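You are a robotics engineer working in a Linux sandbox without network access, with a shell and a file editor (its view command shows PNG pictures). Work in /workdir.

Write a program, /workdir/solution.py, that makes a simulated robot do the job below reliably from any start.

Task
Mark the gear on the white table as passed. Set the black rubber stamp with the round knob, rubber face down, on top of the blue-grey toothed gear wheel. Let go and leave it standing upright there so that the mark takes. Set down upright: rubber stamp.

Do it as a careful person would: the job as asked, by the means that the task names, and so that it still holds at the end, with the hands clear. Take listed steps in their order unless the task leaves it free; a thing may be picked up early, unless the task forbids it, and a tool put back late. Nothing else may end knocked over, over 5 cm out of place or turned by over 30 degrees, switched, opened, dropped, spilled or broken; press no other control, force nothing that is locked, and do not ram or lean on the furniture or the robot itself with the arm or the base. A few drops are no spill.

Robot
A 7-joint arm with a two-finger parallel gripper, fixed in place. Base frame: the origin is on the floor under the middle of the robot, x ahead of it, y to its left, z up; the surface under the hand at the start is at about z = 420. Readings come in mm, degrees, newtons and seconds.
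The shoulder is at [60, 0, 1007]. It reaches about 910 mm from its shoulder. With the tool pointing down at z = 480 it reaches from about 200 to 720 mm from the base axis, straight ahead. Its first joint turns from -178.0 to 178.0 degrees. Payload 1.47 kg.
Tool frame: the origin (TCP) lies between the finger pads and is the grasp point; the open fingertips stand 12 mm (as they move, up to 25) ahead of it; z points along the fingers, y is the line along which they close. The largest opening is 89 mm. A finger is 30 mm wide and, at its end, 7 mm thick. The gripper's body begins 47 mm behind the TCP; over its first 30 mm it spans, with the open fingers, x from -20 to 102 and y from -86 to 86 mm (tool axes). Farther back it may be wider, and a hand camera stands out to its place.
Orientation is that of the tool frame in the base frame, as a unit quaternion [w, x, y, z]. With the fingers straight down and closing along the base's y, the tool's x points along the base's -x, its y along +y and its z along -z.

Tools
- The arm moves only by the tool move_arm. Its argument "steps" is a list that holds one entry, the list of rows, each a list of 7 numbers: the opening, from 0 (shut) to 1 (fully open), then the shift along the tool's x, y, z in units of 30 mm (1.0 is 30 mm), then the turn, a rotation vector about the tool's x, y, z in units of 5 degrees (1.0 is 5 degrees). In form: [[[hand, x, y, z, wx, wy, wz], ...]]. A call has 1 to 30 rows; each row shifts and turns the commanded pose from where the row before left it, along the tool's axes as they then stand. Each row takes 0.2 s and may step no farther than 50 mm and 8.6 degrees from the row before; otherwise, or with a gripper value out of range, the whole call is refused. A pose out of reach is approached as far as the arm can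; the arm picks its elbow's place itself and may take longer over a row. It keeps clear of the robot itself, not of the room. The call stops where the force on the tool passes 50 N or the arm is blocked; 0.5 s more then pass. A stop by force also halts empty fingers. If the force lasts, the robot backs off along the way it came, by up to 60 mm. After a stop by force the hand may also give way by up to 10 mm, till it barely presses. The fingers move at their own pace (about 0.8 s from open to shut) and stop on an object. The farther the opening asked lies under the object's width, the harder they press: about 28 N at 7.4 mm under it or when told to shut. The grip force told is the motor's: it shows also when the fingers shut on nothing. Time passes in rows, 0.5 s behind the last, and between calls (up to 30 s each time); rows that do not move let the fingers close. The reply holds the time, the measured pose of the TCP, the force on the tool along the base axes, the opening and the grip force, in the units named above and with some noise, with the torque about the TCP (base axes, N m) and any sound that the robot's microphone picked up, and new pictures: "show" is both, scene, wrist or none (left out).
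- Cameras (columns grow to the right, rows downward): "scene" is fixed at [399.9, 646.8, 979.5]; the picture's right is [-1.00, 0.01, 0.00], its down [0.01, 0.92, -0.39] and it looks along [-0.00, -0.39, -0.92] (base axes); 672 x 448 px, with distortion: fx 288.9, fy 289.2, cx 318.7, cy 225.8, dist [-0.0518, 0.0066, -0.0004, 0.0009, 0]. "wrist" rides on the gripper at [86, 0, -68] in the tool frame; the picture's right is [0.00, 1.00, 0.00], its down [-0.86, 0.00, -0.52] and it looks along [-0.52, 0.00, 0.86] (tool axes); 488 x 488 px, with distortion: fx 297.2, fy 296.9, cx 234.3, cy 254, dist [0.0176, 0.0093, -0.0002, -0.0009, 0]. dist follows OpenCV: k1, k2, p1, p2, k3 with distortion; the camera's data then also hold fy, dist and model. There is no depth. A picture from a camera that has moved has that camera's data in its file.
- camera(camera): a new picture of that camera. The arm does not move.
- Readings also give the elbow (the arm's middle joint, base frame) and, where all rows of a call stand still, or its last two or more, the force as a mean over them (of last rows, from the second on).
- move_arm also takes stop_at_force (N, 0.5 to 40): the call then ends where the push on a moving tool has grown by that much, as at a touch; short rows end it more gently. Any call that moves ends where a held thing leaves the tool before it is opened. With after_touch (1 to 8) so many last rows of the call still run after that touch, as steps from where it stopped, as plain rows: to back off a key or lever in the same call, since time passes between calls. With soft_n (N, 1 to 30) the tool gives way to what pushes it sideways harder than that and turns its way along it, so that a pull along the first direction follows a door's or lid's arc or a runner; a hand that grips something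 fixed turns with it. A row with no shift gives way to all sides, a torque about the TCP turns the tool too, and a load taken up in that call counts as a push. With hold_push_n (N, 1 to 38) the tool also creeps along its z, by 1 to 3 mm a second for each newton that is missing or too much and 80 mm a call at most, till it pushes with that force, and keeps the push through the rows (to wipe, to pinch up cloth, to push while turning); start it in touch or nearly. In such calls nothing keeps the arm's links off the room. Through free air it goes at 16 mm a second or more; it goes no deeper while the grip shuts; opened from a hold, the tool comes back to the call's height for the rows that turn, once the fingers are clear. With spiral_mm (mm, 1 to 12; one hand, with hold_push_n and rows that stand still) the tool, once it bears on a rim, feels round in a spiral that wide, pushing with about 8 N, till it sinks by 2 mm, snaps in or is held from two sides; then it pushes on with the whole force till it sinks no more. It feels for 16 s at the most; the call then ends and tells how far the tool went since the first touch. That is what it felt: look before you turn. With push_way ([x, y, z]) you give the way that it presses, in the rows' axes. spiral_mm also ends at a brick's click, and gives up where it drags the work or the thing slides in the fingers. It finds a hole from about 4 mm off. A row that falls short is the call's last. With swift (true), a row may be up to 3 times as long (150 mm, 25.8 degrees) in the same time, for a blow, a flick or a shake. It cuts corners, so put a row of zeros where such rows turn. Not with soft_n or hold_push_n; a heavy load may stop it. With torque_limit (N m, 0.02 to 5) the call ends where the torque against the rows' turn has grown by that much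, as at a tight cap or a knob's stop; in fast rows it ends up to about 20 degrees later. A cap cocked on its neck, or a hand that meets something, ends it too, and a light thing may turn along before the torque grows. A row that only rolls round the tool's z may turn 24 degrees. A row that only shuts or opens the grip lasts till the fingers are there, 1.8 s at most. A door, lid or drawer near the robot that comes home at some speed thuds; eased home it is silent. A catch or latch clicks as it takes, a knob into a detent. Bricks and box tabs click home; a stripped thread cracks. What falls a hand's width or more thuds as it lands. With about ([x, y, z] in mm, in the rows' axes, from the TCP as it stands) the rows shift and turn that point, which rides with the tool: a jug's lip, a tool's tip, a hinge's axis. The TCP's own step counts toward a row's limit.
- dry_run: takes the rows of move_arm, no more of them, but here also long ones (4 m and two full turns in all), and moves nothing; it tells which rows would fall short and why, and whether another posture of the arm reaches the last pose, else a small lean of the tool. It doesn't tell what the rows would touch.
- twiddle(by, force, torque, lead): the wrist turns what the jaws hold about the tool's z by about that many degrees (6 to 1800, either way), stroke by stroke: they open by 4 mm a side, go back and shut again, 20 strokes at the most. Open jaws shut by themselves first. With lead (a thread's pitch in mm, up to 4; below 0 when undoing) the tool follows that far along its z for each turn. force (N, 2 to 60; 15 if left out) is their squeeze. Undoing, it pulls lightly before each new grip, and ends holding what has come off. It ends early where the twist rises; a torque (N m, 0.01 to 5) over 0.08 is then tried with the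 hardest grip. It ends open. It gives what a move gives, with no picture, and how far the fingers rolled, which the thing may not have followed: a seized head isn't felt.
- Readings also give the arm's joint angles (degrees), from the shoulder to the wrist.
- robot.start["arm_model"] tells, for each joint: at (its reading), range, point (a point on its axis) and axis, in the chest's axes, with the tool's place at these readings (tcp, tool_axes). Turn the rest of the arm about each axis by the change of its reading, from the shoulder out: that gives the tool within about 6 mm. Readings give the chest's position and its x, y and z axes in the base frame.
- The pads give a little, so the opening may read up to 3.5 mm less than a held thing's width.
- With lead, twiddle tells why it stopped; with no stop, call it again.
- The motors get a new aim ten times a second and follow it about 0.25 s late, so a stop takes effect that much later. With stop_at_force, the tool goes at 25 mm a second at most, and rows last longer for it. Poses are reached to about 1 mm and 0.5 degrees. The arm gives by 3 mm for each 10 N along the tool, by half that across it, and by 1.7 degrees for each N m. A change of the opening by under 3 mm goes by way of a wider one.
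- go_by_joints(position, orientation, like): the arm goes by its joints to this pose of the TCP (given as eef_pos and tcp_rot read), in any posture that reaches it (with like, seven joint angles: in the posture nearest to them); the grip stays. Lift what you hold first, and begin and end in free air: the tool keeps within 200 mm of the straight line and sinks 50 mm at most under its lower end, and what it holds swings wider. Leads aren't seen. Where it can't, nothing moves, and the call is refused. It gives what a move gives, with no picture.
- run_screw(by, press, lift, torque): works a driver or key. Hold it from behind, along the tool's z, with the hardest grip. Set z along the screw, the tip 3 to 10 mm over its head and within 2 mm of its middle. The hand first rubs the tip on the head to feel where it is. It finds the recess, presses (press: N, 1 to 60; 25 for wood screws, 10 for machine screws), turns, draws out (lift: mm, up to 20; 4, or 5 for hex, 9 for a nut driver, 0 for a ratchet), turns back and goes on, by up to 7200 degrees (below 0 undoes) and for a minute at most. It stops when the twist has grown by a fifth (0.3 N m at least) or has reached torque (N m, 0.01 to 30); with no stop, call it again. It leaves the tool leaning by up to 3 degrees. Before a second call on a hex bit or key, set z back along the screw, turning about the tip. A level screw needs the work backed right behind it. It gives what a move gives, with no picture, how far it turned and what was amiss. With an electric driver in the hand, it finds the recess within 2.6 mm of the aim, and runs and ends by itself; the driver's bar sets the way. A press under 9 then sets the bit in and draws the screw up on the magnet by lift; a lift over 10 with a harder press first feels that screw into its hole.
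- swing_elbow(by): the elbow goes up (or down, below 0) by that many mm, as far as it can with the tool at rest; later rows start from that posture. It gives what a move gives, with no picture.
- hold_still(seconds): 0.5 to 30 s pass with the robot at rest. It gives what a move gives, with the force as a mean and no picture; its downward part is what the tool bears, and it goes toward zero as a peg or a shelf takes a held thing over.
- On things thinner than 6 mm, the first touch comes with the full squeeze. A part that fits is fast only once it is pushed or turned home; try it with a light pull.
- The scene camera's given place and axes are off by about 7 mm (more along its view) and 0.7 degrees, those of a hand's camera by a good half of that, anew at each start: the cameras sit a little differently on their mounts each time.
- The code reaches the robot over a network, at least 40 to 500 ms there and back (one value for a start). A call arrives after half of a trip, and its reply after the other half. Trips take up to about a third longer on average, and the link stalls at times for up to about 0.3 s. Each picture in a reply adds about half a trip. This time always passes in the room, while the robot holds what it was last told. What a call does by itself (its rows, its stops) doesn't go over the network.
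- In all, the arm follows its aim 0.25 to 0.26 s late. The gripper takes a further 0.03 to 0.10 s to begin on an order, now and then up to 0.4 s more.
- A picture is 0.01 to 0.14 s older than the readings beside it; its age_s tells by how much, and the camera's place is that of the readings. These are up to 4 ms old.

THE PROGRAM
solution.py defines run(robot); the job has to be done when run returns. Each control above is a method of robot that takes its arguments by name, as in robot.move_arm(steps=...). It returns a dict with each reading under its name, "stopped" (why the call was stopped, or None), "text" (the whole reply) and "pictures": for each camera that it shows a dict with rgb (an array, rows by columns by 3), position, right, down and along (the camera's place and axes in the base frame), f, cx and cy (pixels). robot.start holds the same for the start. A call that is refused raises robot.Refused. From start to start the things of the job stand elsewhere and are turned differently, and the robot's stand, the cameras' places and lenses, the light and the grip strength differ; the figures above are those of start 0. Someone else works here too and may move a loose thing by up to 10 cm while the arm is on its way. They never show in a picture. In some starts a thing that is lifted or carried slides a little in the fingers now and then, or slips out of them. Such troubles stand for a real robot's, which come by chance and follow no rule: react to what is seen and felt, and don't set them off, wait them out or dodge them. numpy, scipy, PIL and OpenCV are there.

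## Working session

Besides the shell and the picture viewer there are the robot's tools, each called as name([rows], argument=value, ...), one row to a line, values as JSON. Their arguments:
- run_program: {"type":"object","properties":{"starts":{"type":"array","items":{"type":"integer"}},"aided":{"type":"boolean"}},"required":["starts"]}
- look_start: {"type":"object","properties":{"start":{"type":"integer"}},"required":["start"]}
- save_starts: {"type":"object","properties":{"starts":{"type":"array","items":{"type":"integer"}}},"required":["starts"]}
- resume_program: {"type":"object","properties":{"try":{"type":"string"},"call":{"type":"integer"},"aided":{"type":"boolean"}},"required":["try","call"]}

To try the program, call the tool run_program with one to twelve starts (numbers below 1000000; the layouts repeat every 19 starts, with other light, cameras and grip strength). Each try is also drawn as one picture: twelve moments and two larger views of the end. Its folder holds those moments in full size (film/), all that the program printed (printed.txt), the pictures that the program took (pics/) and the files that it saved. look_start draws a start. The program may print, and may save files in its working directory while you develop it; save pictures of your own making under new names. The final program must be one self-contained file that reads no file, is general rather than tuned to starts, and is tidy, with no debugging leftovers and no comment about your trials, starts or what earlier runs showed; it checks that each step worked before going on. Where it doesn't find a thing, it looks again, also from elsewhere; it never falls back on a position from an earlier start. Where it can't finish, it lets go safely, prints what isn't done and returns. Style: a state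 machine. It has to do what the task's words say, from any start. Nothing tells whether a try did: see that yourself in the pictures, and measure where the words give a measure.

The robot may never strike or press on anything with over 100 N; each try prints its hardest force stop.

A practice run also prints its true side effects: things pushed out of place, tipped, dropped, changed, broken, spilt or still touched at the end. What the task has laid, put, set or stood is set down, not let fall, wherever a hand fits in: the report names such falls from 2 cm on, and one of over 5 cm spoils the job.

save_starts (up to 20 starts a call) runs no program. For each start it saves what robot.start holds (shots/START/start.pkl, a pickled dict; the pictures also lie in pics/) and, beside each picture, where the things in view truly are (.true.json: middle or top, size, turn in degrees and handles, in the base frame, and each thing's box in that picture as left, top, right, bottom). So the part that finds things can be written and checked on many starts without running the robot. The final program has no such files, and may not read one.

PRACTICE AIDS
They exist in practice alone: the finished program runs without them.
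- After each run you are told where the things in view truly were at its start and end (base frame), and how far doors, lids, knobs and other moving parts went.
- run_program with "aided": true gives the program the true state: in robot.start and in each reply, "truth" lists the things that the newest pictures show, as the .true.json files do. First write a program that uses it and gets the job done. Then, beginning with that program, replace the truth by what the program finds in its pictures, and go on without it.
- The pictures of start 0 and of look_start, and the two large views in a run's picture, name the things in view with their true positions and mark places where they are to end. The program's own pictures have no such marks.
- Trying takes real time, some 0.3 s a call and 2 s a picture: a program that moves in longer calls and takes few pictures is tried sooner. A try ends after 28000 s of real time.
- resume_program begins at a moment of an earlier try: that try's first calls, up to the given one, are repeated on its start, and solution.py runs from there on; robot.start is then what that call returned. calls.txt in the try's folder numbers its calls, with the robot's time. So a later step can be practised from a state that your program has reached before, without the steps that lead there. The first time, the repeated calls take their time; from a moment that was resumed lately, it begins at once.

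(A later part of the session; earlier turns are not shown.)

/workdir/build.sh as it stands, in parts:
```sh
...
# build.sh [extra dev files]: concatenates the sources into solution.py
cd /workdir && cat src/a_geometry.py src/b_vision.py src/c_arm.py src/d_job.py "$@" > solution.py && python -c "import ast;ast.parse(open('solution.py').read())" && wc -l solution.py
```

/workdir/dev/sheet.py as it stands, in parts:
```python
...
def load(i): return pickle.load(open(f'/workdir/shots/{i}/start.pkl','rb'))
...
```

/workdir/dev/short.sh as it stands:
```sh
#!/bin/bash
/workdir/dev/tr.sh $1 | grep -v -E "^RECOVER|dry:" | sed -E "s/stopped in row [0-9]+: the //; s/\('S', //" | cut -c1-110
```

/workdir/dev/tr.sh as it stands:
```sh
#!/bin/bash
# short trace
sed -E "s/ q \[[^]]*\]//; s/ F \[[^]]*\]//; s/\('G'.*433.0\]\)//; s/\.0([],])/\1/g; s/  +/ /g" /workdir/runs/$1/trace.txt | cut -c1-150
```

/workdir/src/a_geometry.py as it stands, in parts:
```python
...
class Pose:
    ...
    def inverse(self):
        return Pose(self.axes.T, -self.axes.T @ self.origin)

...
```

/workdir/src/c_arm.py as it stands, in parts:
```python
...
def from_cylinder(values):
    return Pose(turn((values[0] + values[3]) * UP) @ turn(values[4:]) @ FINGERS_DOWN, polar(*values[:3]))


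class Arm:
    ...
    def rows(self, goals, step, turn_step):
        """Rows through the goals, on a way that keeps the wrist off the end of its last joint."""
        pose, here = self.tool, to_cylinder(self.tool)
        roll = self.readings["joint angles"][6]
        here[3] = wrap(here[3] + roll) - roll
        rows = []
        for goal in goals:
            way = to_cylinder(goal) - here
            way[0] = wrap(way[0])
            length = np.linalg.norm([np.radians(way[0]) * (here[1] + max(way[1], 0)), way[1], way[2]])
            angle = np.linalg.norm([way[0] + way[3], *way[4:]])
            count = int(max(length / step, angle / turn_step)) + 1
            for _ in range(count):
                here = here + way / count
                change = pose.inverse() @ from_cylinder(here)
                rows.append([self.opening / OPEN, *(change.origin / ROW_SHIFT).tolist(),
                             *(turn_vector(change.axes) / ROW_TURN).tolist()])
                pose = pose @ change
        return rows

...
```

```bash
cd /workdir && python - <<'EOF'
p='src/c_arm.py'; s=open(p).read()
def rep(a,b):
    global s
    assert s.count(a)==1,(s.count(a),a)
    s=s.replace(a,b)
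rep("                change = pose.inverse() @ from_cylinder(here)\n","                last, pose = pose, from_cylinder(here)\n                change = last.inverse() @ pose\n")
rep("                pose = pose @ change\n","")
open(p,'w').write(s)
EOF
for s in 1028 1035; do echo == $s; dev/short.sh 033_start$s | sed -n '/DEV LAY/,$p' | grep -E "^[A-Z!]|find_" | head -30 | cut -c1-90;  dev/short.sh 033_start$s | sed -n '/DEV LAY/,$p' | grep -m6 " w \[" | cut -c1-80; done; python - <<'EOF'
import pickle,numpy as np,cv2
ims=[]
for d,sel in(('033_start1028',('inspect_stamp',1)),('033_start1028',('inspect_gear',1)),('033_start1035',('inspect_stamp',3))):
    L=pickle.load(open(f'/workdir/runs/{d}/log.pkl','rb'))
    P=[r['pictures']['wrist']['rgb'] for r in L if r['state']==sel[0] and r.get('pictures')]
    ims.append(P[sel[1]])
cv2.imwrite('/workdir/dev/near2.png',np.hstack(ims)[...,::-1])
EOF
```

```text
== 1028
DEV LAY at 0.12 [76. -9. 0.] side 1 twist -103
INSPECT_STAMP
 find_stamp None 5.2s
!! Setback('the stamp is not where it was seen')
SURVEY
 find_stamp None 9.4s
 find_stamp None 5.0s
 find_stamp [223.1 507.4 435.1] yaw 87 tilt 110.5 h0.72 m0.07 b0.28 4.2s 
INSPECT_GEAR
 find_gear None 0.1s
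!! Setback('the gear is not where it was seen')
SURVEY
 find_gear None 0.1s
 find_gear None 0.1s
 find_gear None 0.1s
 find_gear None 0.1s
 find_gear None 0.1s
 find_gear None 0.1s
 find_gear [146.7 515.9 430.2] yaw 0 tilt 0.0 h0.69 m0.01 b1.43 0.1s 
INSPECT_GEAR
 find_gear None 0.1s
!! Setback('the gear is not where it was seen')
SURVEY
 find_gear None 0.0s
 find_gear None 0.1s
 find_gear None 0.2s
 find_gear None 0.1s
 find_gear None 0.1s
 find_gear None 0.0s
 find_gear None 0.1s
 63.1 1 w [223 506 599] w 88.7 0.0 [210, 511, 448], -93, 120) 
 76.2 1 w [508 186 709] w 88.7 0.1 [210, 511, 448], -93, 120) 
 85.7 1 w [311 440 707] w 88.7 0.1 [210, 511, 448], -93, 120) 
 98.7 1 w [148 516 598] w 88.7 0.1 [210, 511, 448], -93, 120) 
 105.9 1 w [ -1 538 711] w 88.7 0.0 [210, 511, 448], -93, 120) 
 113.5 1 w [ 522 -140 709] w 88.7 0.0 [210, 511, 448], -93, 120) 
== 1035
DEV LAY drop at the rim
INSPECT_STAMP
 find_stamp [361.5 392.6 434.5] yaw -50 tilt 88.7 h0.84 m0.15 b1.05 6.0s 
DESCEND
 find_stamp None 6.2s
!! Setback('the stamp is not where it was seen')
SURVEY
 find_stamp [447.3 369.9 433.3] yaw 131 tilt 87.4 h0.92 m0.01 b1.33 1.3s 
INSPECT_GEAR
 find_gear [462.1 517.9 432. ] yaw -0 tilt 0.0 h1.00 m0.00 b1.64 0.1s 
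INSPECT_STAMP
 find_stamp [442.4 365.3 422.1] yaw 130 tilt 85.4 h0.79 m0.01 b1.30 10.5s 
!! Setback('the stamp is out of reach')
INSPECT_STAMP
 find_stamp [443.3 366.1 423.3] yaw -50 tilt 86.0 h0.83 m0.00 b1.31 0.1s 
!! Setback('the stamp is out of reach')
INSPECT_STAMP
 find_stamp [443. 365.9 423.4] yaw -50 tilt 86.2 h0.84 m0.00 b1.29 0.1s 
!! Setback('the stamp is out of reach')
INSPECT_STAMP
 find_stamp [442.7 365.6 422.6] yaw -50 tilt 85.6 h0.83 m0.00 b1.29 0.1s 
!! Setback('the stamp is out of reach')
INSPECT_STAMP
 find_stamp [443. 365.9 423.4] yaw -50 tilt 85.9 h0.81 m0.00 b1.32 0.1s 
!! Setback('the stamp is out of reach')
INSPECT_STAMP
 find_stamp [442.9 365.6 423. ] yaw -50 tilt 85.8 h0.81 m0.00 b1.26 0.1s 
!! Setback('the stamp is out of reach')
INSPECT_STAMP
 find_stamp [443.1 365.6 422.5] yaw -50 tilt 85.8 h0.86 m0.00 b1.30 0.1s 
 39.5 1 w [432 468 599] w 88.4 0.0 [362, 393, 436], 130, 89) 
 51.5 1 w [344 381 500] w 51.5 0.1 [447, 370, 436], 130, 89) 
 65.9 1 w [507 186 709] w 88.3 0.0 [447, 370, 436], 130, 89) 
 71.0 1 w [464 520 599] w 88.3 0.1 [447, 370, 436], 130, 89) 
 73.8 1 w [434 355 601] w 88.3 0.1 [447, 370, 436], 130, 89) 
 84.9 1 w [427 351 599] w 88.3 0.1 [447, 370, 436], 130, 89) 
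```

View /workdir/dev/near2.png

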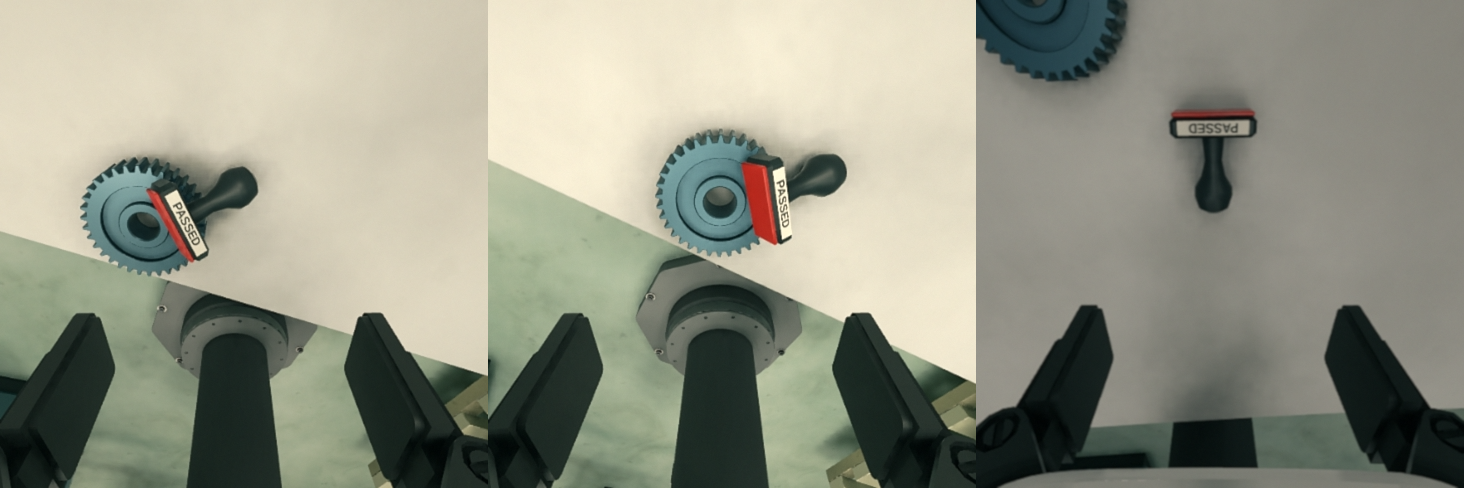

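```bash
cd /workdir && cat dev/common.py dev/mkset.py dev/t_fresh.py; for s in 1027 1032; do echo == $s; dev/short.sh 033_start$s | sed -n '/DEV LAY/,$p' | grep -B1 -E "find_stamp" | grep -v "^--" | cut -c1-80 | paste - - | sed -E 's/ +/ /g; s/w [0-9.]+ [0-9.]+ //' | head -22; done
```

```text
import pickle,glob,json,time,sys
exec(open('/workdir/src/a_geometry.py').read()+open('/workdir/src/b_vision.py').read())
def toolpose(r):
    q=r['tcp_rot']; return Pose(Rotation.from_quat([*q[1:],q[0]]).as_matrix(),np.array(r['eef_pos']))
def draw(shot,pic,items,z=2,half=100,c=None,text=''):
    uvs=[outline(pic,s,p)[1] for s,p in items]
    if c is None: uv=np.vstack(uvs); c=(uv.min(0)+uv.max(0))/2
    c=np.round(np.array(c,float))
    im=cv2.getRectSubPix(shot['rgb'],(2*half+1,2*half+1),tuple(c.tolist())); im=(255*(im/255.)**.7).astype(np.uint8)
    im=cv2.resize(im,None,fx=z,fy=z,interpolation=cv2.INTER_CUBIC)
    for uv,col in zip(uvs,[(255,0,0),(255,255,0),(0,255,0)]):
        for q in (uv-c+half+.5)*z-.5: cv2.circle(im,tuple(np.round(q).astype(int).tolist()),1,col,-1)
    cv2.putText(im,text,(3,14),0,.45,(255,0,0),1)
    return im
def sheet(ims,cols=4,out='/workdir/dev/m.png'):
    ims=[cv2.resize(i,(400,400)) for i in ims]
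    while len(ims)%cols: ims.append(ims[0]*0)
    cv2.imwrite(out,np.vstack([np.hstack(ims[k:k+cols]) for k in range(0,len(ims),cols)])[:,:,::-1])
def fs(f): return 'None' if f is None else f'h{f.hits:.2f} m{f.misses:.2f} b{f.blueness:.2f}'
"""Collects pictures with the true stamp centre: toppled ones, and a sample of upright ones."""
import sys; runs=sys.argv[1]; sys.argv+=['x','x']
src=open('/workdir/dev/replay.py').read()
exec(src[:src.index('def one(d)')])
out=[]; rng=np.random.default_rng(0)
for d in sorted(sum([glob.glob(f'/workdir/runs/{a}_*') for a in runs.split(',')],[])):
    seen=[]
    for k,r in enumerate(pickle.load(open(d+'/log.pkl','rb'))):
        for name,res,pos,args in r.get('fits',[]):
            if name!='find_stamp' or r['state'] in('descend',): continue
            t={t['name']:t for t in r.get('truth',[])}.get('rubber stamp')
            cam,shot,pic=picture_of(r,pos)
            c=np.array(t['centre']) if t else None
            if t:
                uv=pic.project(c+np.array([[0,0,0],[30,0,0],[-30,0,0],[0,30,0],[0,-30,0.]]))
                vis=np.isfinite(pic.sample('light',uv[None])[0]); 
            if not t or c[2]<400 or not vis.any(): kind='absent'
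            elif not vis.all(): continue
            else: kind='toppled' if t['tilt']>8 else 'upright'
            key=np.concatenate([pos,c if t else [0,0,0]])
            if any(np.abs(key-s).max()<15 for s in seen): continue
            seen.append(key)
            if kind=='upright' and rng.random()>.25: continue
            out.append(dict(id=f'{d[14:]}:{k}',kind=kind,cam=cam,r={x:r[x] for x in('pictures','tcp_rot','eef_pos','grip_width')},pos=pos,centre=c,tilt=t and t['tilt']))
pickle.dump(out,open('/workdir/dev/set.pkl','wb'))
from collections import Counter; print(Counter((o['kind'],o['cam']) for o in out))
import sys; kinds=sys.argv[1].split(','); sys.argv+=['x','x']
src=open('/workdir/dev/replay.py').read()
exec(src[:src.index('def one(d)')])
def one(o):
    cam,shot,pic=picture_of(o['r'],o['pos']); t=time.time(); p=find_stamp(pic,420.); t=time.time()-t
    e=None if p is None or o['centre'] is None else np.linalg.norm(p.place(39*UP)-o['centre'])
    ok=(p is None) if o['kind']=='absent' else (e is not None and e<(12 if cam=='wrist' else 35) and abs(p.tilt-o['tilt'])<15)
    im=None
    if not ok:
        c=pic.project(p.origin if o['kind']=='absent' else o['centre'].astype(float))
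        im=draw(shot,pic,[(STAMP,p)] if p else [],c=c,half=int(np.clip(100*pic.scale(p.origin if o['kind']=='absent' else o['centre']),40,130)),z=3,text=o['id']+(' '+fs(judge(pic,STAMP,p)) if p else ''))
    return o['id'],o['kind'],cam,ok,p is not None,e,t,im
if __name__=='__main__':
    S=[o for o in pickle.load(open('/workdir/dev/set.pkl','rb')) if o['kind'] in kinds]
    with Pool(4) as P: res=P.map(one,S,1)
    for k in sorted({r[1:3] for r in res}):
        v=[r for r in res if r[1:3]==k]; print(k,len(v),'ok',sum(r[3] for r in v),'wrong',sum(not r[3] and r[4] for r in v),'t %.1f'%np.mean([r[6] for r in v]))
    print([r[0] for r in res if not r[3]])
    ims=[r[7] for r in res if not r[3]]
    if ims: sheet(ims[:16])
== 1027
 37.7 1 w [620 -10 600] [543, -9, 436], 91, 89) 	 find_stamp [543.1 -7.7 435.4] yaw -90 tilt 88.6 h0.86 m0.12 b1.23 4.4s 
 50.0 1 w [522 -8 504] [566, 82, 436], 92, 89) 	 find_stamp None 5.0s
 62.2 1 s [521 -7 599] [566, 82, 436], 92, 89) 	 find_stamp [ 720.3 -365.9 452. ] yaw 135 tilt 129.8 h0.76 m0.03 b1.38 4.0s 
 73.2 1 w [ 692 -358 600] [566, 82, 436], 92, 89) 	 find_stamp None 4.7s
 87.8 1 w [509 188 711] [566, 82, 436], 92, 89) 	 find_stamp [562.9 84.2 433.7] yaw 91 tilt 87.7 h0.97 m0.01 b1.38 1.1s 
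 95.5 1 w [540 83 600] [566, 82, 436], 92, 89) 	 find_stamp [559.4 82.4 423.8] yaw 91 tilt 85.2 h0.78 m0.01 b1.11 5.8s 
 107.0 1 w [539 82 599] [566, 82, 436], 92, 89) 	 find_stamp [564.7 83. 436.6] yaw -89 tilt 93.1 h0.96 m0.04 b1.22 2.3s 
 117.8 1 w [596 56 511] [566, 82, 436], 92, 89) 	 find_stamp [566. 82.5 436.7] yaw 91 tilt 88.4 h0.92 m0.02 b1.44 0.1s 
 131.9 1 w [545 82 600] [566, 82, 436], 92, 89) 	 find_stamp [565. 82.9 436.9] yaw -89 tilt 93.4 h0.96 m0.04 b1.14 0.1s 
 141.3 1 w [597 57 513] [566, 82, 436], 92, 89) 	 find_stamp [565.4 82.6 436.7] yaw 91 tilt 87.9 h0.91 m0.04 b1.45 0.1s 
 155.5 1 w [546 83 601] [566, 82, 436], 92, 89) 	 find_stamp [558. 82.1 421. ] yaw -89 tilt 84.0 h0.74 m0.01 b1.04 5.7s 
 166.8 1 w [537 82 600] [566, 82, 436], 92, 89) 	 find_stamp [564.8 83. 436.7] yaw -89 tilt 93.7 h0.95 m0.04 b1.27 1.3s 
 177.5 1 w [597 113 506] [566, 82, 436], 92, 89) 	 find_stamp [565.1 83.4 437.3] yaw 94 tilt 92.0 h0.73 m0.09 b1.56 11.0s 
 187.3 1 w [594 112 453] [566, 82, 436], 92, 89) 	 find_stamp None 7.9s
 204.0 1 w [311 444 710] [566, 82, 436], 92, 89) 	 find_stamp None 6.2s
 210.3 1 s [311 444 710] [566, 82, 436], 92, 89) 	 find_stamp None 4.1s
 218.4 1 w [ -1 539 707] [566, 82, 436], 92, 89) 	 find_stamp None 5.6s
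 231.2 1 w [ 523 -137 713] [566, 82, 436], 92, 89) 	 find_stamp [566.9 84.2 437.9] yaw 92 tilt 88.0 h0.92 m0.03 b1.39 1.0s 
 238.7 1 w [547 83 601] [566, 82, 436], 92, 89) 	 find_stamp [564.9 83. 436.8] yaw -89 tilt 93.1 h0.95 m0.04 b1.24 0.1s 
 245.9 1 w [545 84 505] [566, 82, 436], 92, 89) 	 find_stamp [565.5 82.3 437. ] yaw -89 tilt 92.6 h0.94 m0.06 b1.10 0.1s 
 250.2 1 w [544 82 449] [566, 82, 436], 92, 89) 	 find_stamp [566. 81.9 431. ] yaw -89 tilt 74.7 h0.78 m0.07 b0.69 5.8s 
 283.3 1 w [645 99 600] [673, 124, 459], 134, 0) 	 find_stamp [672.8 124.7 459.1] yaw 133 tilt 0.3 h1.00 m0.00 b1.40 0.3s 
== 1032
 67.6 1 w [436 438 601] [358, 411, 443], -151, 108) 	 find_stamp [358.2 410.7 442.6] yaw -151 tilt 107.9 h1.00 m0.00 b0.33 1.4s 
 77.4 1 w [341 400 502] [358, 411, 443], -151, 108) 	 find_stamp [357.7 411.3 443. ] yaw -150 tilt 107.9 h0.86 m0.00 b1.38 0.1s 
 81.7 1 w [340 401 449] [358, 411, 443], -151, 108) 	 find_stamp [357.4 411.6 442.9] yaw -151 tilt 107.9 h0.55 m0.00 b0.36 5.2s 
 133.3 1 w [429 70 600] [426, 70, 459], 10, 0) 	 find_stamp [425.9 69.4 458.6] yaw 11 tilt 0.7 h1.00 m0.00 b1.42 0.1s 
 139.3 1 w [425 70 536] [426, 70, 459], 10, 0) 	 find_stamp [426.4 69.7 459.1] yaw 10 tilt 0.5 h1.00 m0.00 b1.47 0.1s 
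 143.7 1 w [426 69 483] [426, 70, 459], 10, 0) 	 find_stamp [426.2 70.1 459.3] yaw 10 tilt 0.6 h1.00 m0.00 b1.54 0.1s 
 161.7 1 w [496 264 601] [482, 217, 459], 39, 0) 	 find_stamp [482.3 216.6 459.4] yaw 39 tilt 0.3 h1.00 m0.00 b1.45 0.4s 
 168.1 1 w [483 216 537] [482, 217, 459], 39, 0) 	 find_stamp [482. 216.8 459.3] yaw 39 tilt 0.5 h1.00 m0.00 b1.45 0.1s 
 172.4 1 w [482 216 482] [482, 217, 459], 39, 0) 	 find_stamp [482.3 217.2 459.8] yaw 39 tilt 0.3 h1.00 m0.00 b1.56 0.1s 
 189.9 1 w [494 388 600] [464, 387, 436], 35, 89) 	 find_stamp [464. 387.7 434.5] yaw -145 tilt 89.2 h0.88 m0.01 b1.35 1.3s 
 199.0 1 w [460 348 502] [464, 387, 436], 35, 89) 	 find_stamp [466. 387.7 439.6] yaw -34 tilt 96.9 h0.79 m0.07 b1.33 5.8s 
 213.8 1 w [452 404 600] [464, 387, 436], 35, 89) 	 find_stamp [465. 388. 437.2] yaw 35 tilt 87.7 h0.88 m0.01 b1.33 1.0s 
 223.0 1 w [506 378 502] [464, 387, 436], 35, 89) 	 find_stamp [465.8 387.8 437. ] yaw -145 tilt 88.9 h0.69 m0.07 b1.42 6.2s 
 232.5 1 w [507 377 450] [464, 387, 436], 35, 89) 	 find_stamp None 4.2s
 247.5 1 w [510 184 712] [464, 387, 436], 35, 89) 	 find_stamp [465.7 385.5 434.9] yaw -145 tilt 89.2 h0.85 m0.13 b1.32 5.0s 
 261.0 1 w [454 401 602] [464, 387, 436], 35, 89) 	 find_stamp [464.9 388.2 437.2] yaw 34 tilt 87.8 h0.88 m0.01 b1.34 0.1s 
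 269.2 1 w [505 377 504] [464, 387, 436], 35, 89) 	 find_stamp [465.8 387.7 437.2] yaw -145 tilt 88.7 h0.72 m0.07 b1.41 5.2s 
 278.7 1 w [508 377 449] [464, 387, 436], 35, 89) 	 find_stamp None 4.7s
 294.3 1 w [310 444 709] [464, 387, 436], 35, 89) 	 find_stamp [465.6 388.3 437.3] yaw 35 tilt 87.9 h1.00 m0.00 b1.45 1.0s 
 301.7 1 w [455 408 600] [464, 387, 436], 35, 89) 	 find_stamp [465. 388.4 437.6] yaw 34 tilt 85.9 h0.97 m0.00 b1.35 0.1s 
 310.0 1 w [505 378 505] [464, 387, 436], 35, 89) 	 find_stamp [465.9 387.7 437.2] yaw -144 tilt 89.4 h0.73 m0.07 b1.41 5.6s 
 319.8 1 w [506 379 451] [464, 387, 436], 35, 89) 	 find_stamp None 4.5s
```

```bash
cd /workdir && ls && ls dev && wc -l src/*.py && cat build.sh
```

```text
build.sh
dev
pics
runs
shots
solution.py
src
start0
b_vision_v2.py
b_vision_v3.py
c1.py
c2.py
calib.py
cams.pkl
common.py
crops.py
d1.py
d_job_v2.py
d_job_v3.py
d_job_v4.py
exp_reach.py
exp_swing.py
explore_aided.py
grips.py
loose.py
m.png
mkset.py
mont.py
near.png
near2.png
prof.py
reach_main.py
replay.py
scn_drop.py
scn_giveup.py
scn_jam.py
scn_lay.py
scn_resume.py
scn_shift.py
scn_topple.py
set.pkl
sheet.py
sheet0.png
sheet1.png
sheet2.png
short.sh
slides.py
summ.py
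t_close.py
t_false.py
t_follow.py
t_fresh.py
t_hand.py
t_one.py
t_scene.py
tip.sh
tr.sh
vis0.py
wrap.py
   84 src/a_geometry.py
  333 src/b_vision.py
  117 src/c_arm.py
  413 src/d_job.py
  947 total
#!/bin/bash
# build.sh [extra dev files]: concatenates the sources into solution.py
cd /workdir && cat src/a_geometry.py src/b_vision.py src/c_arm.py src/d_job.py "$@" > solution.py && python -c "import ast;ast.parse(open('solution.py').read())" && wc -l solution.py
```

```bash
cd /workdir && cat src/a_geometry.py src/b_vision.py
```

```text
"""Stand the rubber stamp upright on the hub of the gear wheel.

The stamp and the gear are found by fitting their outlines to camera pictures.
A state machine looks, grips, carries, sets down and checks each step.
Lengths are in mm, angles in degrees, forces in N, places in the base frame.
"""
from dataclasses import dataclass
from enum import Enum, auto
from itertools import cycle, islice, product
from typing import Callable

import cv2
import numpy as np
from scipy.spatial.transform import Rotation

TABLE_Z = 420.0                       # rough table height; close views measure it
GEAR_RADIUS = 50.4
HUB_HEIGHT = 26.0                     # top of the gear's hub over the table
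KNOB_WIDTH = 31.0
# Points of the stamp, from the middle of its rubber face.
KNOB = np.array([0.0, 0.0, 60.0])
MIDDLE = np.array([0.0, 0.0, 39.0])
BLOCK_END = np.array([28.0, 0.0, 7.0])
UP = np.array([0.0, 0.0, 1.0])


# ---------------------------------------------------------------- geometry

def turn(vector):
    """Rotation matrix of a rotation vector."""
    return Rotation.from_rotvec(vector, degrees=True).as_matrix()


def turn_vector(matrix):
    return Rotation.from_matrix(matrix).as_rotvec(degrees=True)


def wrap(angle):
    return (angle + 180.0) % 360.0 - 180.0


def azimuth(point):
    return float(np.degrees(np.arctan2(point[1], point[0])))


def radius(point):
    return float(np.hypot(point[0], point[1]))


def polar(angle, distance, height=0.0):
    return turn(angle * UP) @ [distance, 0.0, height]


def at_height(point, height):
    return np.array([point[0], point[1], height])


@dataclass(frozen=True)
class Pose:
    axes: np.ndarray
    origin: np.ndarray

    def place(self, points):
        return points @ self.axes.T + self.origin

    def __matmul__(self, other):
        return Pose(self.axes @ other.axes, self.place(other.origin))

    def inverse(self):
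        return Pose(self.axes.T, -self.axes.T @ self.origin)

    def shifted(self, shift):
        return Pose(self.axes, self.origin + shift)

    def turned(self, vector, pivot):
        rotation = turn(vector)
        return Pose(rotation @ self.axes, rotation @ (self.origin - pivot) + pivot)

    @property
    def tilt(self):
        """Angle between the pose's z and the vertical."""
        return float(np.degrees(np.arccos(np.clip(self.axes[2, 2], -1.0, 1.0))))


# ---------------------------------------------------------------- shapes

@dataclass(frozen=True)
class Shape:
    """A union of convex parts that shows dark against the table in one channel of a picture."""
    parts: list
    channel: str
    pivot: np.ndarray
    trusted: Callable = lambda points: np.ones(len(points), bool)
    notch: float = 0.0                # notches up to this width are bridged in the outline


def lathe(*rings, sides=24):
    angles = np.linspace(0.0, 2 * np.pi, sides, endpoint=False)
    return np.array([(r * np.cos(a), r * np.sin(a), z) for z, r in rings for a in angles])


def slab(*layers):
    return np.array([(i * x, j * y, z) for z, x, y in layers for i in (-1, 1) for j in (-1, 1)])


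def stamp_parts():
    """The dark parts of the stamp: the white label on one long side is left out of the block."""
    block = slab((0, 28.5, 12.5), (4.7, 30.7, 11.8), (4.7, 27.5, 15), (13.7, 30.7, 11.8),
                 (13.7, 27.5, 15), (14.3, 28.8, 13.1))
    behind_label = np.minimum(block, [np.inf, 6.0, np.inf])
    above_label = np.maximum(block, [-np.inf, -np.inf, 13.0])
    beside_label = np.maximum(block, [26.3, -np.inf, -np.inf])
    neck = lathe((13, 7.5), (41, 7.5))
    knob = lathe((41, 7.8), (50, 12.4), (58, 15.8), (67, 14.6), (72.8, 12.6), (78, 0))
    return [behind_label, above_label, beside_label, beside_label * [-1, 1, 1], neck, knob]


STAMP = Shape(parts=stamp_parts(), channel="light", pivot=KNOB)
GEAR = Shape(parts=[lathe((0, GEAR_RADIUS), (22.5, GEAR_RADIUS), sides=48)],
             channel="warm", pivot=np.zeros(3), notch=9.0)


def open_fingers(opening):
    """The ends of both open fingers, in the tool frame."""
    pad = [(x, -0.4, z) for x in (-13.2, 13.2) for z in (10.4, -22)]
    back = [(15.3, y, z) for y in (1.6, 7.4) for z in (10.8, -22)]
    finger = np.array(pad + back) + [0, opening / 2, 0]
    return Shape(parts=[finger, finger * [1, -1, 1]], channel="light", pivot=np.zeros(3),
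                 trusted=lambda p: (p[:, 2] > 2) | ((p[:, 2] > -18) & (p[:, 0] < -13)))


def hand_parts(opening):
    """Convex parts that enclose the fingers and their links, in the tool frame."""
    half, tip = opening / 2, np.interp(opening, [0, 31, 60, 89], [26, 24, 20, 12.5])
    finger = [(x, half + y, tip - z) for x in (-15, 17) for y, z in ((-1.5, 0), (9, 0), (-1.5, 40), (14, 40))]
    link = [(x, y, z) for x in (-15, 19)
            for y, z in ((half + 3, tip - 36), (half + 24, tip - 36), (14, -60), (70, -60))]
    return [np.array(part) * [1, side, 1] for part in (finger, link) for side in (-1, 1)]


# ---------------------------------------------------------------- pictures

class Picture:
    """A camera's picture, scaled so that the white table is about 1 in each channel.

    doubt is how far the camera may be from its given place; shift corrects that place.
    """

    def __init__(self, shot, doubt, shift=0.0):
        self.doubt = doubt
        self.position = np.asarray(shot["position"], float) + shift
        self.axes = np.array([shot["right"], shot["down"], shot["along"]], float)
        self.focal = np.array([shot["f"], shot.get("fy", shot["f"])])
        self.centre = np.array([shot["cx"], shot["cy"]])
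        self.distortion = shot.get("dist", np.zeros(5))
        rgb = cv2.GaussianBlur(np.asarray(shot["rgb"], np.float32), (0, 0), 0.7)
        low, high = np.percentile(rgb[..., 0], [85, 98])
        white = np.median(rgb[(rgb[..., 0] >= low) & (rgb[..., 0] <= high)], axis=0)
        red, green, blue = cv2.split(rgb / np.maximum(white, 1))
        self.channels = {"light": np.maximum(green, blue),
                         "warm": np.maximum(2 * red - blue, 0),
                         "blue": (blue + 0.03) / (red + 0.03)}

    def project(self, points):
        local = (points - self.position) @ self.axes.T
        depth = np.maximum(local[..., 2], 1e-3)
        x, y = np.clip(local[..., 0] / depth, -2, 2), np.clip(local[..., 1] / depth, -2, 2)
        k1, k2, p1, p2, k3 = self.distortion
        r2 = x * x + y * y
        gain = 1 + r2 * (k1 + r2 * (k2 + r2 * k3))
        bent = np.stack([x * gain + 2 * p1 * x * y + p2 * (r2 + 2 * x * x),
                         y * gain + p1 * (r2 + 2 * y * y) + 2 * p2 * x * y], axis=-1)
        return bent * self.focal + self.centre

    def scale(self, point):
        """Pixels per mm at a point."""
        return self.focal[0] / max((point - self.position) @ self.axes[2], 50.0)

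    def sample(self, channel, pixels):
        """Values at a 2-D array of pixels; NaN outside the picture."""
        return cv2.remap(self.channels[channel], pixels.astype(np.float32), None, cv2.INTER_LINEAR,
                         borderMode=cv2.BORDER_CONSTANT, borderValue=np.nan)

    def hide(self, parts):
        """Blank what these convex parts cover."""
        covered = np.zeros(self.channels["light"].shape, np.uint8)
        for part in parts:
            cv2.fillConvexPoly(covered, cv2.convexHull(np.round(self.project(part)).astype(np.int32)), 1)
        for channel in self.channels.values():
            channel[covered > 0] = np.nan

    def along_ray(self, point, height):
        """The point at that height on the line of sight through a point."""
        ray = point - self.position
        return self.position + ray * (height - self.position[2]) / ray[2]


# ---------------------------------------------------------------- outline fitting

FAR_FIRST, NEAR_ONLY = (9, 6, 4, 3, 2, 2), (3, 2, 2)     # how far edges are sought, round by round


@dataclass(frozen=True)
class Fit:
    pose: Pose
    hits: float                       # share of the outline that lies on an edge
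    misses: float                     # share that the picture contradicts
    blueness: float                   # blue over red just inside the outline

    @property
    def score(self):
        return self.hits - self.misses


def outline(picture, shape, pose):
    """Points of the shape that lie on its outline, with their pixels and outward normals."""
    spacing = max(2.0 * picture.scale(pose.origin), 1.5)
    hulls = []
    for part in shape.parts:
        pixels = picture.project(pose.place(part))
        order = cv2.convexHull(pixels.astype(np.float32), returnPoints=False)[:, 0]
        sides = np.roll(pixels[order], -1, axis=0) - pixels[order]
        lengths = np.hypot(*sides.T) + 1e-9
        hulls.append((part[order], pixels[order], sides[:, ::-1] * [1, -1] / lengths[:, None], lengths))
    found = []
    for index, (corners, pixels, normals, lengths) in enumerate(hulls):
        ends = np.cumsum(lengths)
        marks = np.arange(spacing / 2, ends[-1], spacing)
        side = np.searchsorted(ends, marks)
        share = ((ends[side] - marks) / lengths[side])[:, None]
        after = (side + 1) % len(lengths)
        points = corners[side] * share + corners[after] * (1 - share)
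        spots = pixels[side] * share + pixels[after] * (1 - share)
        keep = shape.trusted(points)
        for other, (_, other_pixels, other_normals, _) in enumerate(hulls):
            beyond = (spots @ other_normals.T - (other_pixels * other_normals).sum(1)).max(1)
            keep &= beyond > (0.1 if other < index else -0.1)
        found.append((points[keep], spots[keep], normals[side][keep]))
    return [np.vstack(column) for column in zip(*found)]


def profiles(picture, shape, pose, pixels, normals, offsets):
    """The shape's channel across the outline, at the given offsets in pixels."""
    across = pixels[:, None] + normals[:, None] * offsets[:, None]
    tangents = normals[:, None, ::-1] * [1, -1] * shape.notch * picture.scale(pose.origin)
    shares = np.linspace(-0.5, 0.5, 7) if shape.notch else [0.0]
    return np.min([picture.sample(shape.channel, across + s * tangents) for s in shares], axis=0)


def find_edges(picture, shape, pose, pixels, normals, reach):
    """Offset of the best dark-to-light edge on each normal, and whether it is a clear one."""
    offsets = np.arange(-reach - 2.5, reach + 2.75, 0.5)
    values = profiles(picture, shape, pose, pixels, normals, offsets)
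    slope = np.nan_to_num(values[:, 6:-2] - values[:, 2:-6])
    offsets = offsets[4:-4]
    best = 1 + np.argmax((slope * (1 - 0.4 * (offsets / reach) ** 2))[:, 1:-1], axis=1)
    rows = np.arange(len(best))
    before, peak, after = (slope[rows, best + k] for k in (-1, 0, 1))
    vertex = 0.5 * (before - after) / np.minimum(before - 2 * peak + after, -1e-6)
    inside, outside = values[rows, best], values[rows, best + 8]
    clear = (outside - inside > 0.08) & (inside < 0.78 * outside)
    return offsets[best] + 0.5 * np.clip(vertex, -1, 1), clear


def judge(picture, shape, pose):
    """How well the picture bears out the shape at this pose."""
    points, pixels, normals = outline(picture, shape, pose)
    if len(points) < 12:
        return Fit(pose, 0.0, 1.0, 0.0)
    scale = picture.scale(pose.place(shape.pivot))
    tolerance = max(1.1 * scale, 1.0) + (0.6 if shape.notch else 0.0)
    offsets, clear = find_edges(picture, shape, pose, pixels, normals, 2.5 * tolerance)
    hit = clear & (np.abs(offsets) < tolerance)
    inside, outside = profiles(picture, shape, pose, pixels, normals, np.array([-1.0, 2.0]) * tolerance).T
    miss = ~hit & ((inside > 0.6) | (outside > 0.75))
    tint = picture.sample("blue", (pixels - normals * 8 * scale)[:, None])[hit, 0]
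    tint = tint[np.isfinite(tint)]
    return Fit(pose, hit.mean(), miss.mean(), float(np.median(tint)) if len(tint) else 0.0)


def refine(picture, shape, guess, play, reaches=FAR_FIRST):
    """Pull a guessed pose onto the picture's edges.

    play is how far the guess may be off: the shift along and the turn about the base's x, y, z.
    """
    pivot = guess.place(shape.pivot)
    change, pose = np.zeros(6), guess
    stiffness = 1 / (np.square(play) + np.square([picture.doubt] * 3 + [1e-3] * 3))
    for reach in reaches:
        points, pixels, normals = outline(picture, shape, pose)
        if len(points) < 12:
            break
        reach = max(reach * picture.scale(pivot), 2.0)
        offsets, clear = find_edges(picture, shape, pose, pixels, normals, reach)
        places = pose.place(points)
        arms = np.radians(places - pose.place(shape.pivot))
        motions = [*np.eye(3), *(np.cross(axis, arms) for axis in np.eye(3))]
        level = picture.project(places)
        jacobian = np.stack([((picture.project(places + 0.1 * motion) - level) * normals).sum(1) / 0.1
                             for motion in motions], axis=1)
        step = np.zeros(6)
        for _ in range(3):
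            weights = 0.25 * clear / (1 + ((offsets - jacobian @ step) / (0.4 * reach)) ** 2) ** 2
            weighted = jacobian.T * weights
            step = np.linalg.solve(weighted @ jacobian + np.diag(stiffness),
                                   weighted @ offsets - stiffness * change)
        change += step
        pose = guess.turned(change[3:], pivot).shifted(change[:3])
    return judge(picture, shape, pose)


NEAR_SHIFTS = np.array([(x, y, 0) for x, y in product(range(-40, 41, 4), repeat=2) if np.hypot(x, y) <= 40])


def rough_match(picture, shape, pose):
    """The contrast across a guessed outline after the best shift along the table, and the shifted pose."""
    points, pixels, normals = (column[::3] for column in outline(picture, shape, pose))
    if len(points) < 6:
        return -1.0, pose
    slopes = picture.project(pose.place(points)[:, None] + np.eye(3)) - pixels[:, None]
    moved = pixels[:, None] + NEAR_SHIFTS @ slopes
    margin = normals[:, None] * max(3.5 * picture.scale(pose.place(shape.pivot)), 1.5)
    contrast = picture.sample(shape.channel, moved + margin) - picture.sample(shape.channel, moved - margin)
    contrast = np.minimum(np.nan_to_num(contrast), 0.25).mean(axis=0)
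    return contrast.max(), pose.shifted(NEAR_SHIFTS[contrast.argmax()])


def dark_spots(picture, channel, height, size, count):
    """Places within reach, at that height, where a dark spot of that radius shows on a light ground."""
    cell = size / 4
    line = np.arange(-900, 900, cell)
    grid = np.dstack([*np.meshgrid(line, line), np.full((len(line),) * 2, height)])
    plan = np.nan_to_num(picture.sample(channel, picture.project(grid)), nan=0.6)
    distance = np.hypot(*np.mgrid[-8:9, -8:9])
    disc, ring = distance <= 3, (distance >= 5.5) & (distance <= 8)
    middle, around = (cv2.filter2D(plan, -1, mask / mask.sum()) for mask in (disc, ring))
    contrast = around - middle
    peaks = (contrast == cv2.dilate(contrast, np.ones((11, 11)))) & (contrast > 0.12)
    peaks &= np.abs(np.hypot(grid[..., 0], grid[..., 1]) - 575) < 325
    return grid[peaks][np.argsort(-contrast[peaks])[:count]]


# ---------------------------------------------------------------- finding the things

GEAR_PLAY = np.array([40.0, 40.0, 4.0, 0.0, 0.0, 0.0])
STAMP_PLAY = np.array([40.0, 40.0, 6.0, 2.0, 2.0, 30.0])
HALF_TURN = Pose(turn(180 * UP), np.zeros(3))
SURE = 0.8                            # a fit with this score ends a search

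# How the stamp may rest: its turn from upright, and the height of its lowest point over the table.
RESTS = [([0, 0, 0], 0), ([0, 0, 0], HUB_HEIGHT), ([89, 0, 0], 0), ([0, 107, 0], 0),
         ([20, 0, 0], 5), ([0, 20, 0], 0), ([0, 45, 0], 0), ([65, 0, 0], 0), ([110, 0, 0], 0),
         ([89, 0, 0], 20), ([0, 130, 0], 0), ([130, 0, 0], 0)]


def best_of(fits):
    return max(fits, key=lambda fit: fit.score, default=None)


def find_gear(picture, table, expected=None, least_hits=0.68):
    """The gear's pose (origin under its middle), or None."""
    guesses = [Pose(np.eye(3), at_height(spot, table))
               for spot in dark_spots(picture, GEAR.channel, table + 15, 45, 6)]
    guesses = [rough_match(picture, GEAR, guess)[1] for guess in guesses]
    guesses += [expected] if expected else []
    fits = [refine(picture, GEAR, guess, GEAR_PLAY) for guess in guesses]
    best = best_of(fit for fit in fits if fit.hits > least_hits and fit.misses < 0.1 and 1.15 < fit.blueness < 2.7)
    return best and best.pose


def lowest_point(stamp):
    return stamp.place(np.vstack(STAMP.parts))[:, 2].min()


def stamp_guesses(picture, spots, lean, height):
    """The poses with that lean and height of the lowest point that best match the dark spots."""
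    matches = []
    for heading in range(0, 360 if any(lean) else 180, 15):
        rest = Pose(turn(heading * UP) @ turn(lean), np.zeros(3))
        rest = rest.shifted((height - lowest_point(rest)) * UP)
        middle = rest.place(MIDDLE)
        matches += [rough_match(picture, STAMP, rest.shifted(picture.along_ray(spot, middle[2]) - middle))
                    for spot in spots]
    return [guess for _, guess in sorted(matches, key=lambda match: -match[0])[:6]]


def fit_stamp(picture, guess):
    """Fits near a guess, with the label on either side."""
    near = best_of(refine(picture, STAMP, guess, STAMP_PLAY, reaches) for reaches in (FAR_FIRST, NEAR_ONLY)).pose
    fits = [refine(picture, STAMP, pose, STAMP_PLAY, NEAR_ONLY) for pose in (near, near @ HALF_TURN)]
    return [fit for fit in fits if fit.misses < 0.2 and fit.blueness < 1.9]


def find_stamp(picture, table, expected=None):
    """The stamp's pose (origin in the middle of its rubber face), or None.

    Less of its outline has to show if it is just where it was expected.
    """
    def plausible(fit):
        as_expected = expected and np.linalg.norm(fit.pose.place(KNOB) - expected.place(KNOB)) < 10
        return fit.hits > (0.5 if as_expected else 0.72)

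    best = best_of(filter(plausible, fit_stamp(picture, expected))) if expected else None
    spots = dark_spots(picture, STAMP.channel, table + 35, 16, 8)
    for lean, height in RESTS:
        if best and best.score > SURE:
            break
        guesses = stamp_guesses(picture, spots, lean, table + height)
        fits = [fit for guess in guesses for fit in fit_stamp(picture, guess)]
        best = best_of(filter(plausible, fits + ([best] if best else [])))
    return best and best.pose


def camera_error(shot, tool, opening):
    """How far the wrist camera sits from its given place (tool axes), told by the open fingers."""
    fit = refine(Picture(shot, 0.0), open_fingers(opening), tool, np.array([6.0, 6.0, 6.0, 0.0, 0.0, 0.0]))
    return tool.axes.T @ (tool.origin - fit.pose.origin) if fit.score > SURE else None
```

```bash
cd /workdir && cat src/c_arm.py
```

```text
# ---------------------------------------------------------------- the arm

FINGERS_DOWN = np.diag([1.0, -1.0, -1.0])
ROW_SHIFT, ROW_TURN, ROWS_PER_CALL = 30.0, 5.0, 30
SHUT, OPEN = 0.0, 89.0                # openings of the fingers


def attitude(heading, lean=0.0):
    """Tool axes with the camera toward heading, and the fingers leaning that way from straight down."""
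    return turn(heading * UP) @ turn([0.0, -lean, 0.0]) @ FINGERS_DOWN


def to_cylinder(pose):
    """A tool pose as azimuth, radius, height, twist from the radial heading, and swing from the vertical."""
    _, _, z, w = Rotation.from_matrix(pose.axes @ FINGERS_DOWN).as_quat()
    heading, angle = np.degrees(2 * np.arctan2(z, w)), azimuth(pose.origin)
    swing = turn_vector(turn(-heading * UP) @ pose.axes @ FINGERS_DOWN)
    return np.array([angle, radius(pose.origin), pose.origin[2], wrap(heading - angle), *swing])


def from_cylinder(values):
    return Pose(turn((values[0] + values[3]) * UP) @ turn(values[4:]) @ FINGERS_DOWN, polar(*values[:3]))


class Arm:
    """Moves the tool on arcs round the robot's column, and keeps the newest readings."""

    def __init__(self, robot):
        self.robot = robot
        self.readings = robot.start
        self.opening = OPEN

    @property
    def tool(self):
        w, x, y, z = self.readings["tcp_rot"]
        return Pose(Rotation.from_quat([x, y, z, w]).as_matrix(), np.array(self.readings["eef_pos"], float))

    @property
    def width(self):
        return self.readings["grip_width"]

    @property
    def holding(self):
        return self.opening == SHUT and self.width > 8 and self.readings["gripper_force"] > 8

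    def rows(self, goals, step, turn_step):
        """Rows through the goals, on a way that keeps the wrist off the end of its last joint."""
        pose, here = self.tool, to_cylinder(self.tool)
        roll = self.readings["joint angles"][6]
        here[3] = wrap(here[3] + roll) - roll
        rows = []
        for goal in goals:
            way = to_cylinder(goal) - here
            way[0] = wrap(way[0])
            length = np.linalg.norm([np.radians(way[0]) * (here[1] + max(way[1], 0)), way[1], way[2]])
            angle = np.linalg.norm([way[0] + way[3], *way[4:]])
            count = int(max(length / step, angle / turn_step)) + 1
            for _ in range(count):
                here = here + way / count
                last, pose = pose, from_cylinder(here)
                change = last.inverse() @ pose
                rows.append([self.opening / OPEN, *(change.origin / ROW_SHIFT).tolist(),
                             *(turn_vector(change.axes) / ROW_TURN).tolist()])
        return rows

    def can_reach(self, *goals):
        return not self.robot.dry_run(steps=[self.rows(goals, 100.0, 20.0)]).get("would fall short")

    def move(self, goal, step=35.0, **options):
        """Go to the goal; tells whether the tool got there without a stop."""
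        rows = self.rows([goal], step, 7.5)
        for first in range(0, len(rows), ROWS_PER_CALL):
            part = rows[first:first + ROWS_PER_CALL]
            self.readings = self.robot.move_arm(steps=[part], show="none", **options)
            if self.readings["stopped"] or "out of reach" in self.readings["text"]:
                break
        error = self.tool.inverse() @ goal
        there = np.linalg.norm(error.origin) < 8 and np.linalg.norm(turn_vector(error.axes)) < 4
        return there and not self.readings["stopped"]

    def straighten(self, goal):
        """Go to the goal by the joints, into the posture with the elbow up and in line with the tool."""
        x, y, z, w = Rotation.from_matrix(goal.axes).as_quat().tolist()
        self.readings = self.robot.go_by_joints(position=goal.origin.tolist(), orientation=[w, x, y, z],
                                                like=[azimuth(goal.origin), 55, 0, 105, 0, 20, 0])

    def stay(self, rows=1, show="none"):
        self.readings = self.robot.move_arm(steps=[[[self.opening / OPEN] + [0.0] * 6] * rows], show=show)

    def set_opening(self, opening):
        self.opening = opening
        self.stay(rows=3)


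class Eyes:
    """Takes pictures, and corrects the wrist camera's place by where it sees the open fingers."""

    def __init__(self, arm):
        self.arm = arm
        self.errors = []

    def look(self, camera="wrist"):
        self.arm.stay(show=camera)
        shot, tool = self.arm.readings["pictures"][camera], self.arm.tool
        if camera == "scene":
            return Picture(shot, doubt=12.0)
        error = camera_error(shot, tool, self.arm.width) if self.arm.opening == OPEN else None
        if error is not None:
            self.errors.append(error)
        if self.errors:
            picture = Picture(shot, doubt=0.0, shift=tool.axes @ np.median(self.errors, axis=0))
        else:
            picture = Picture(shot, doubt=4.0)
        picture.hide([tool.place(part) for part in hand_parts(self.arm.width)])
        return picture
```

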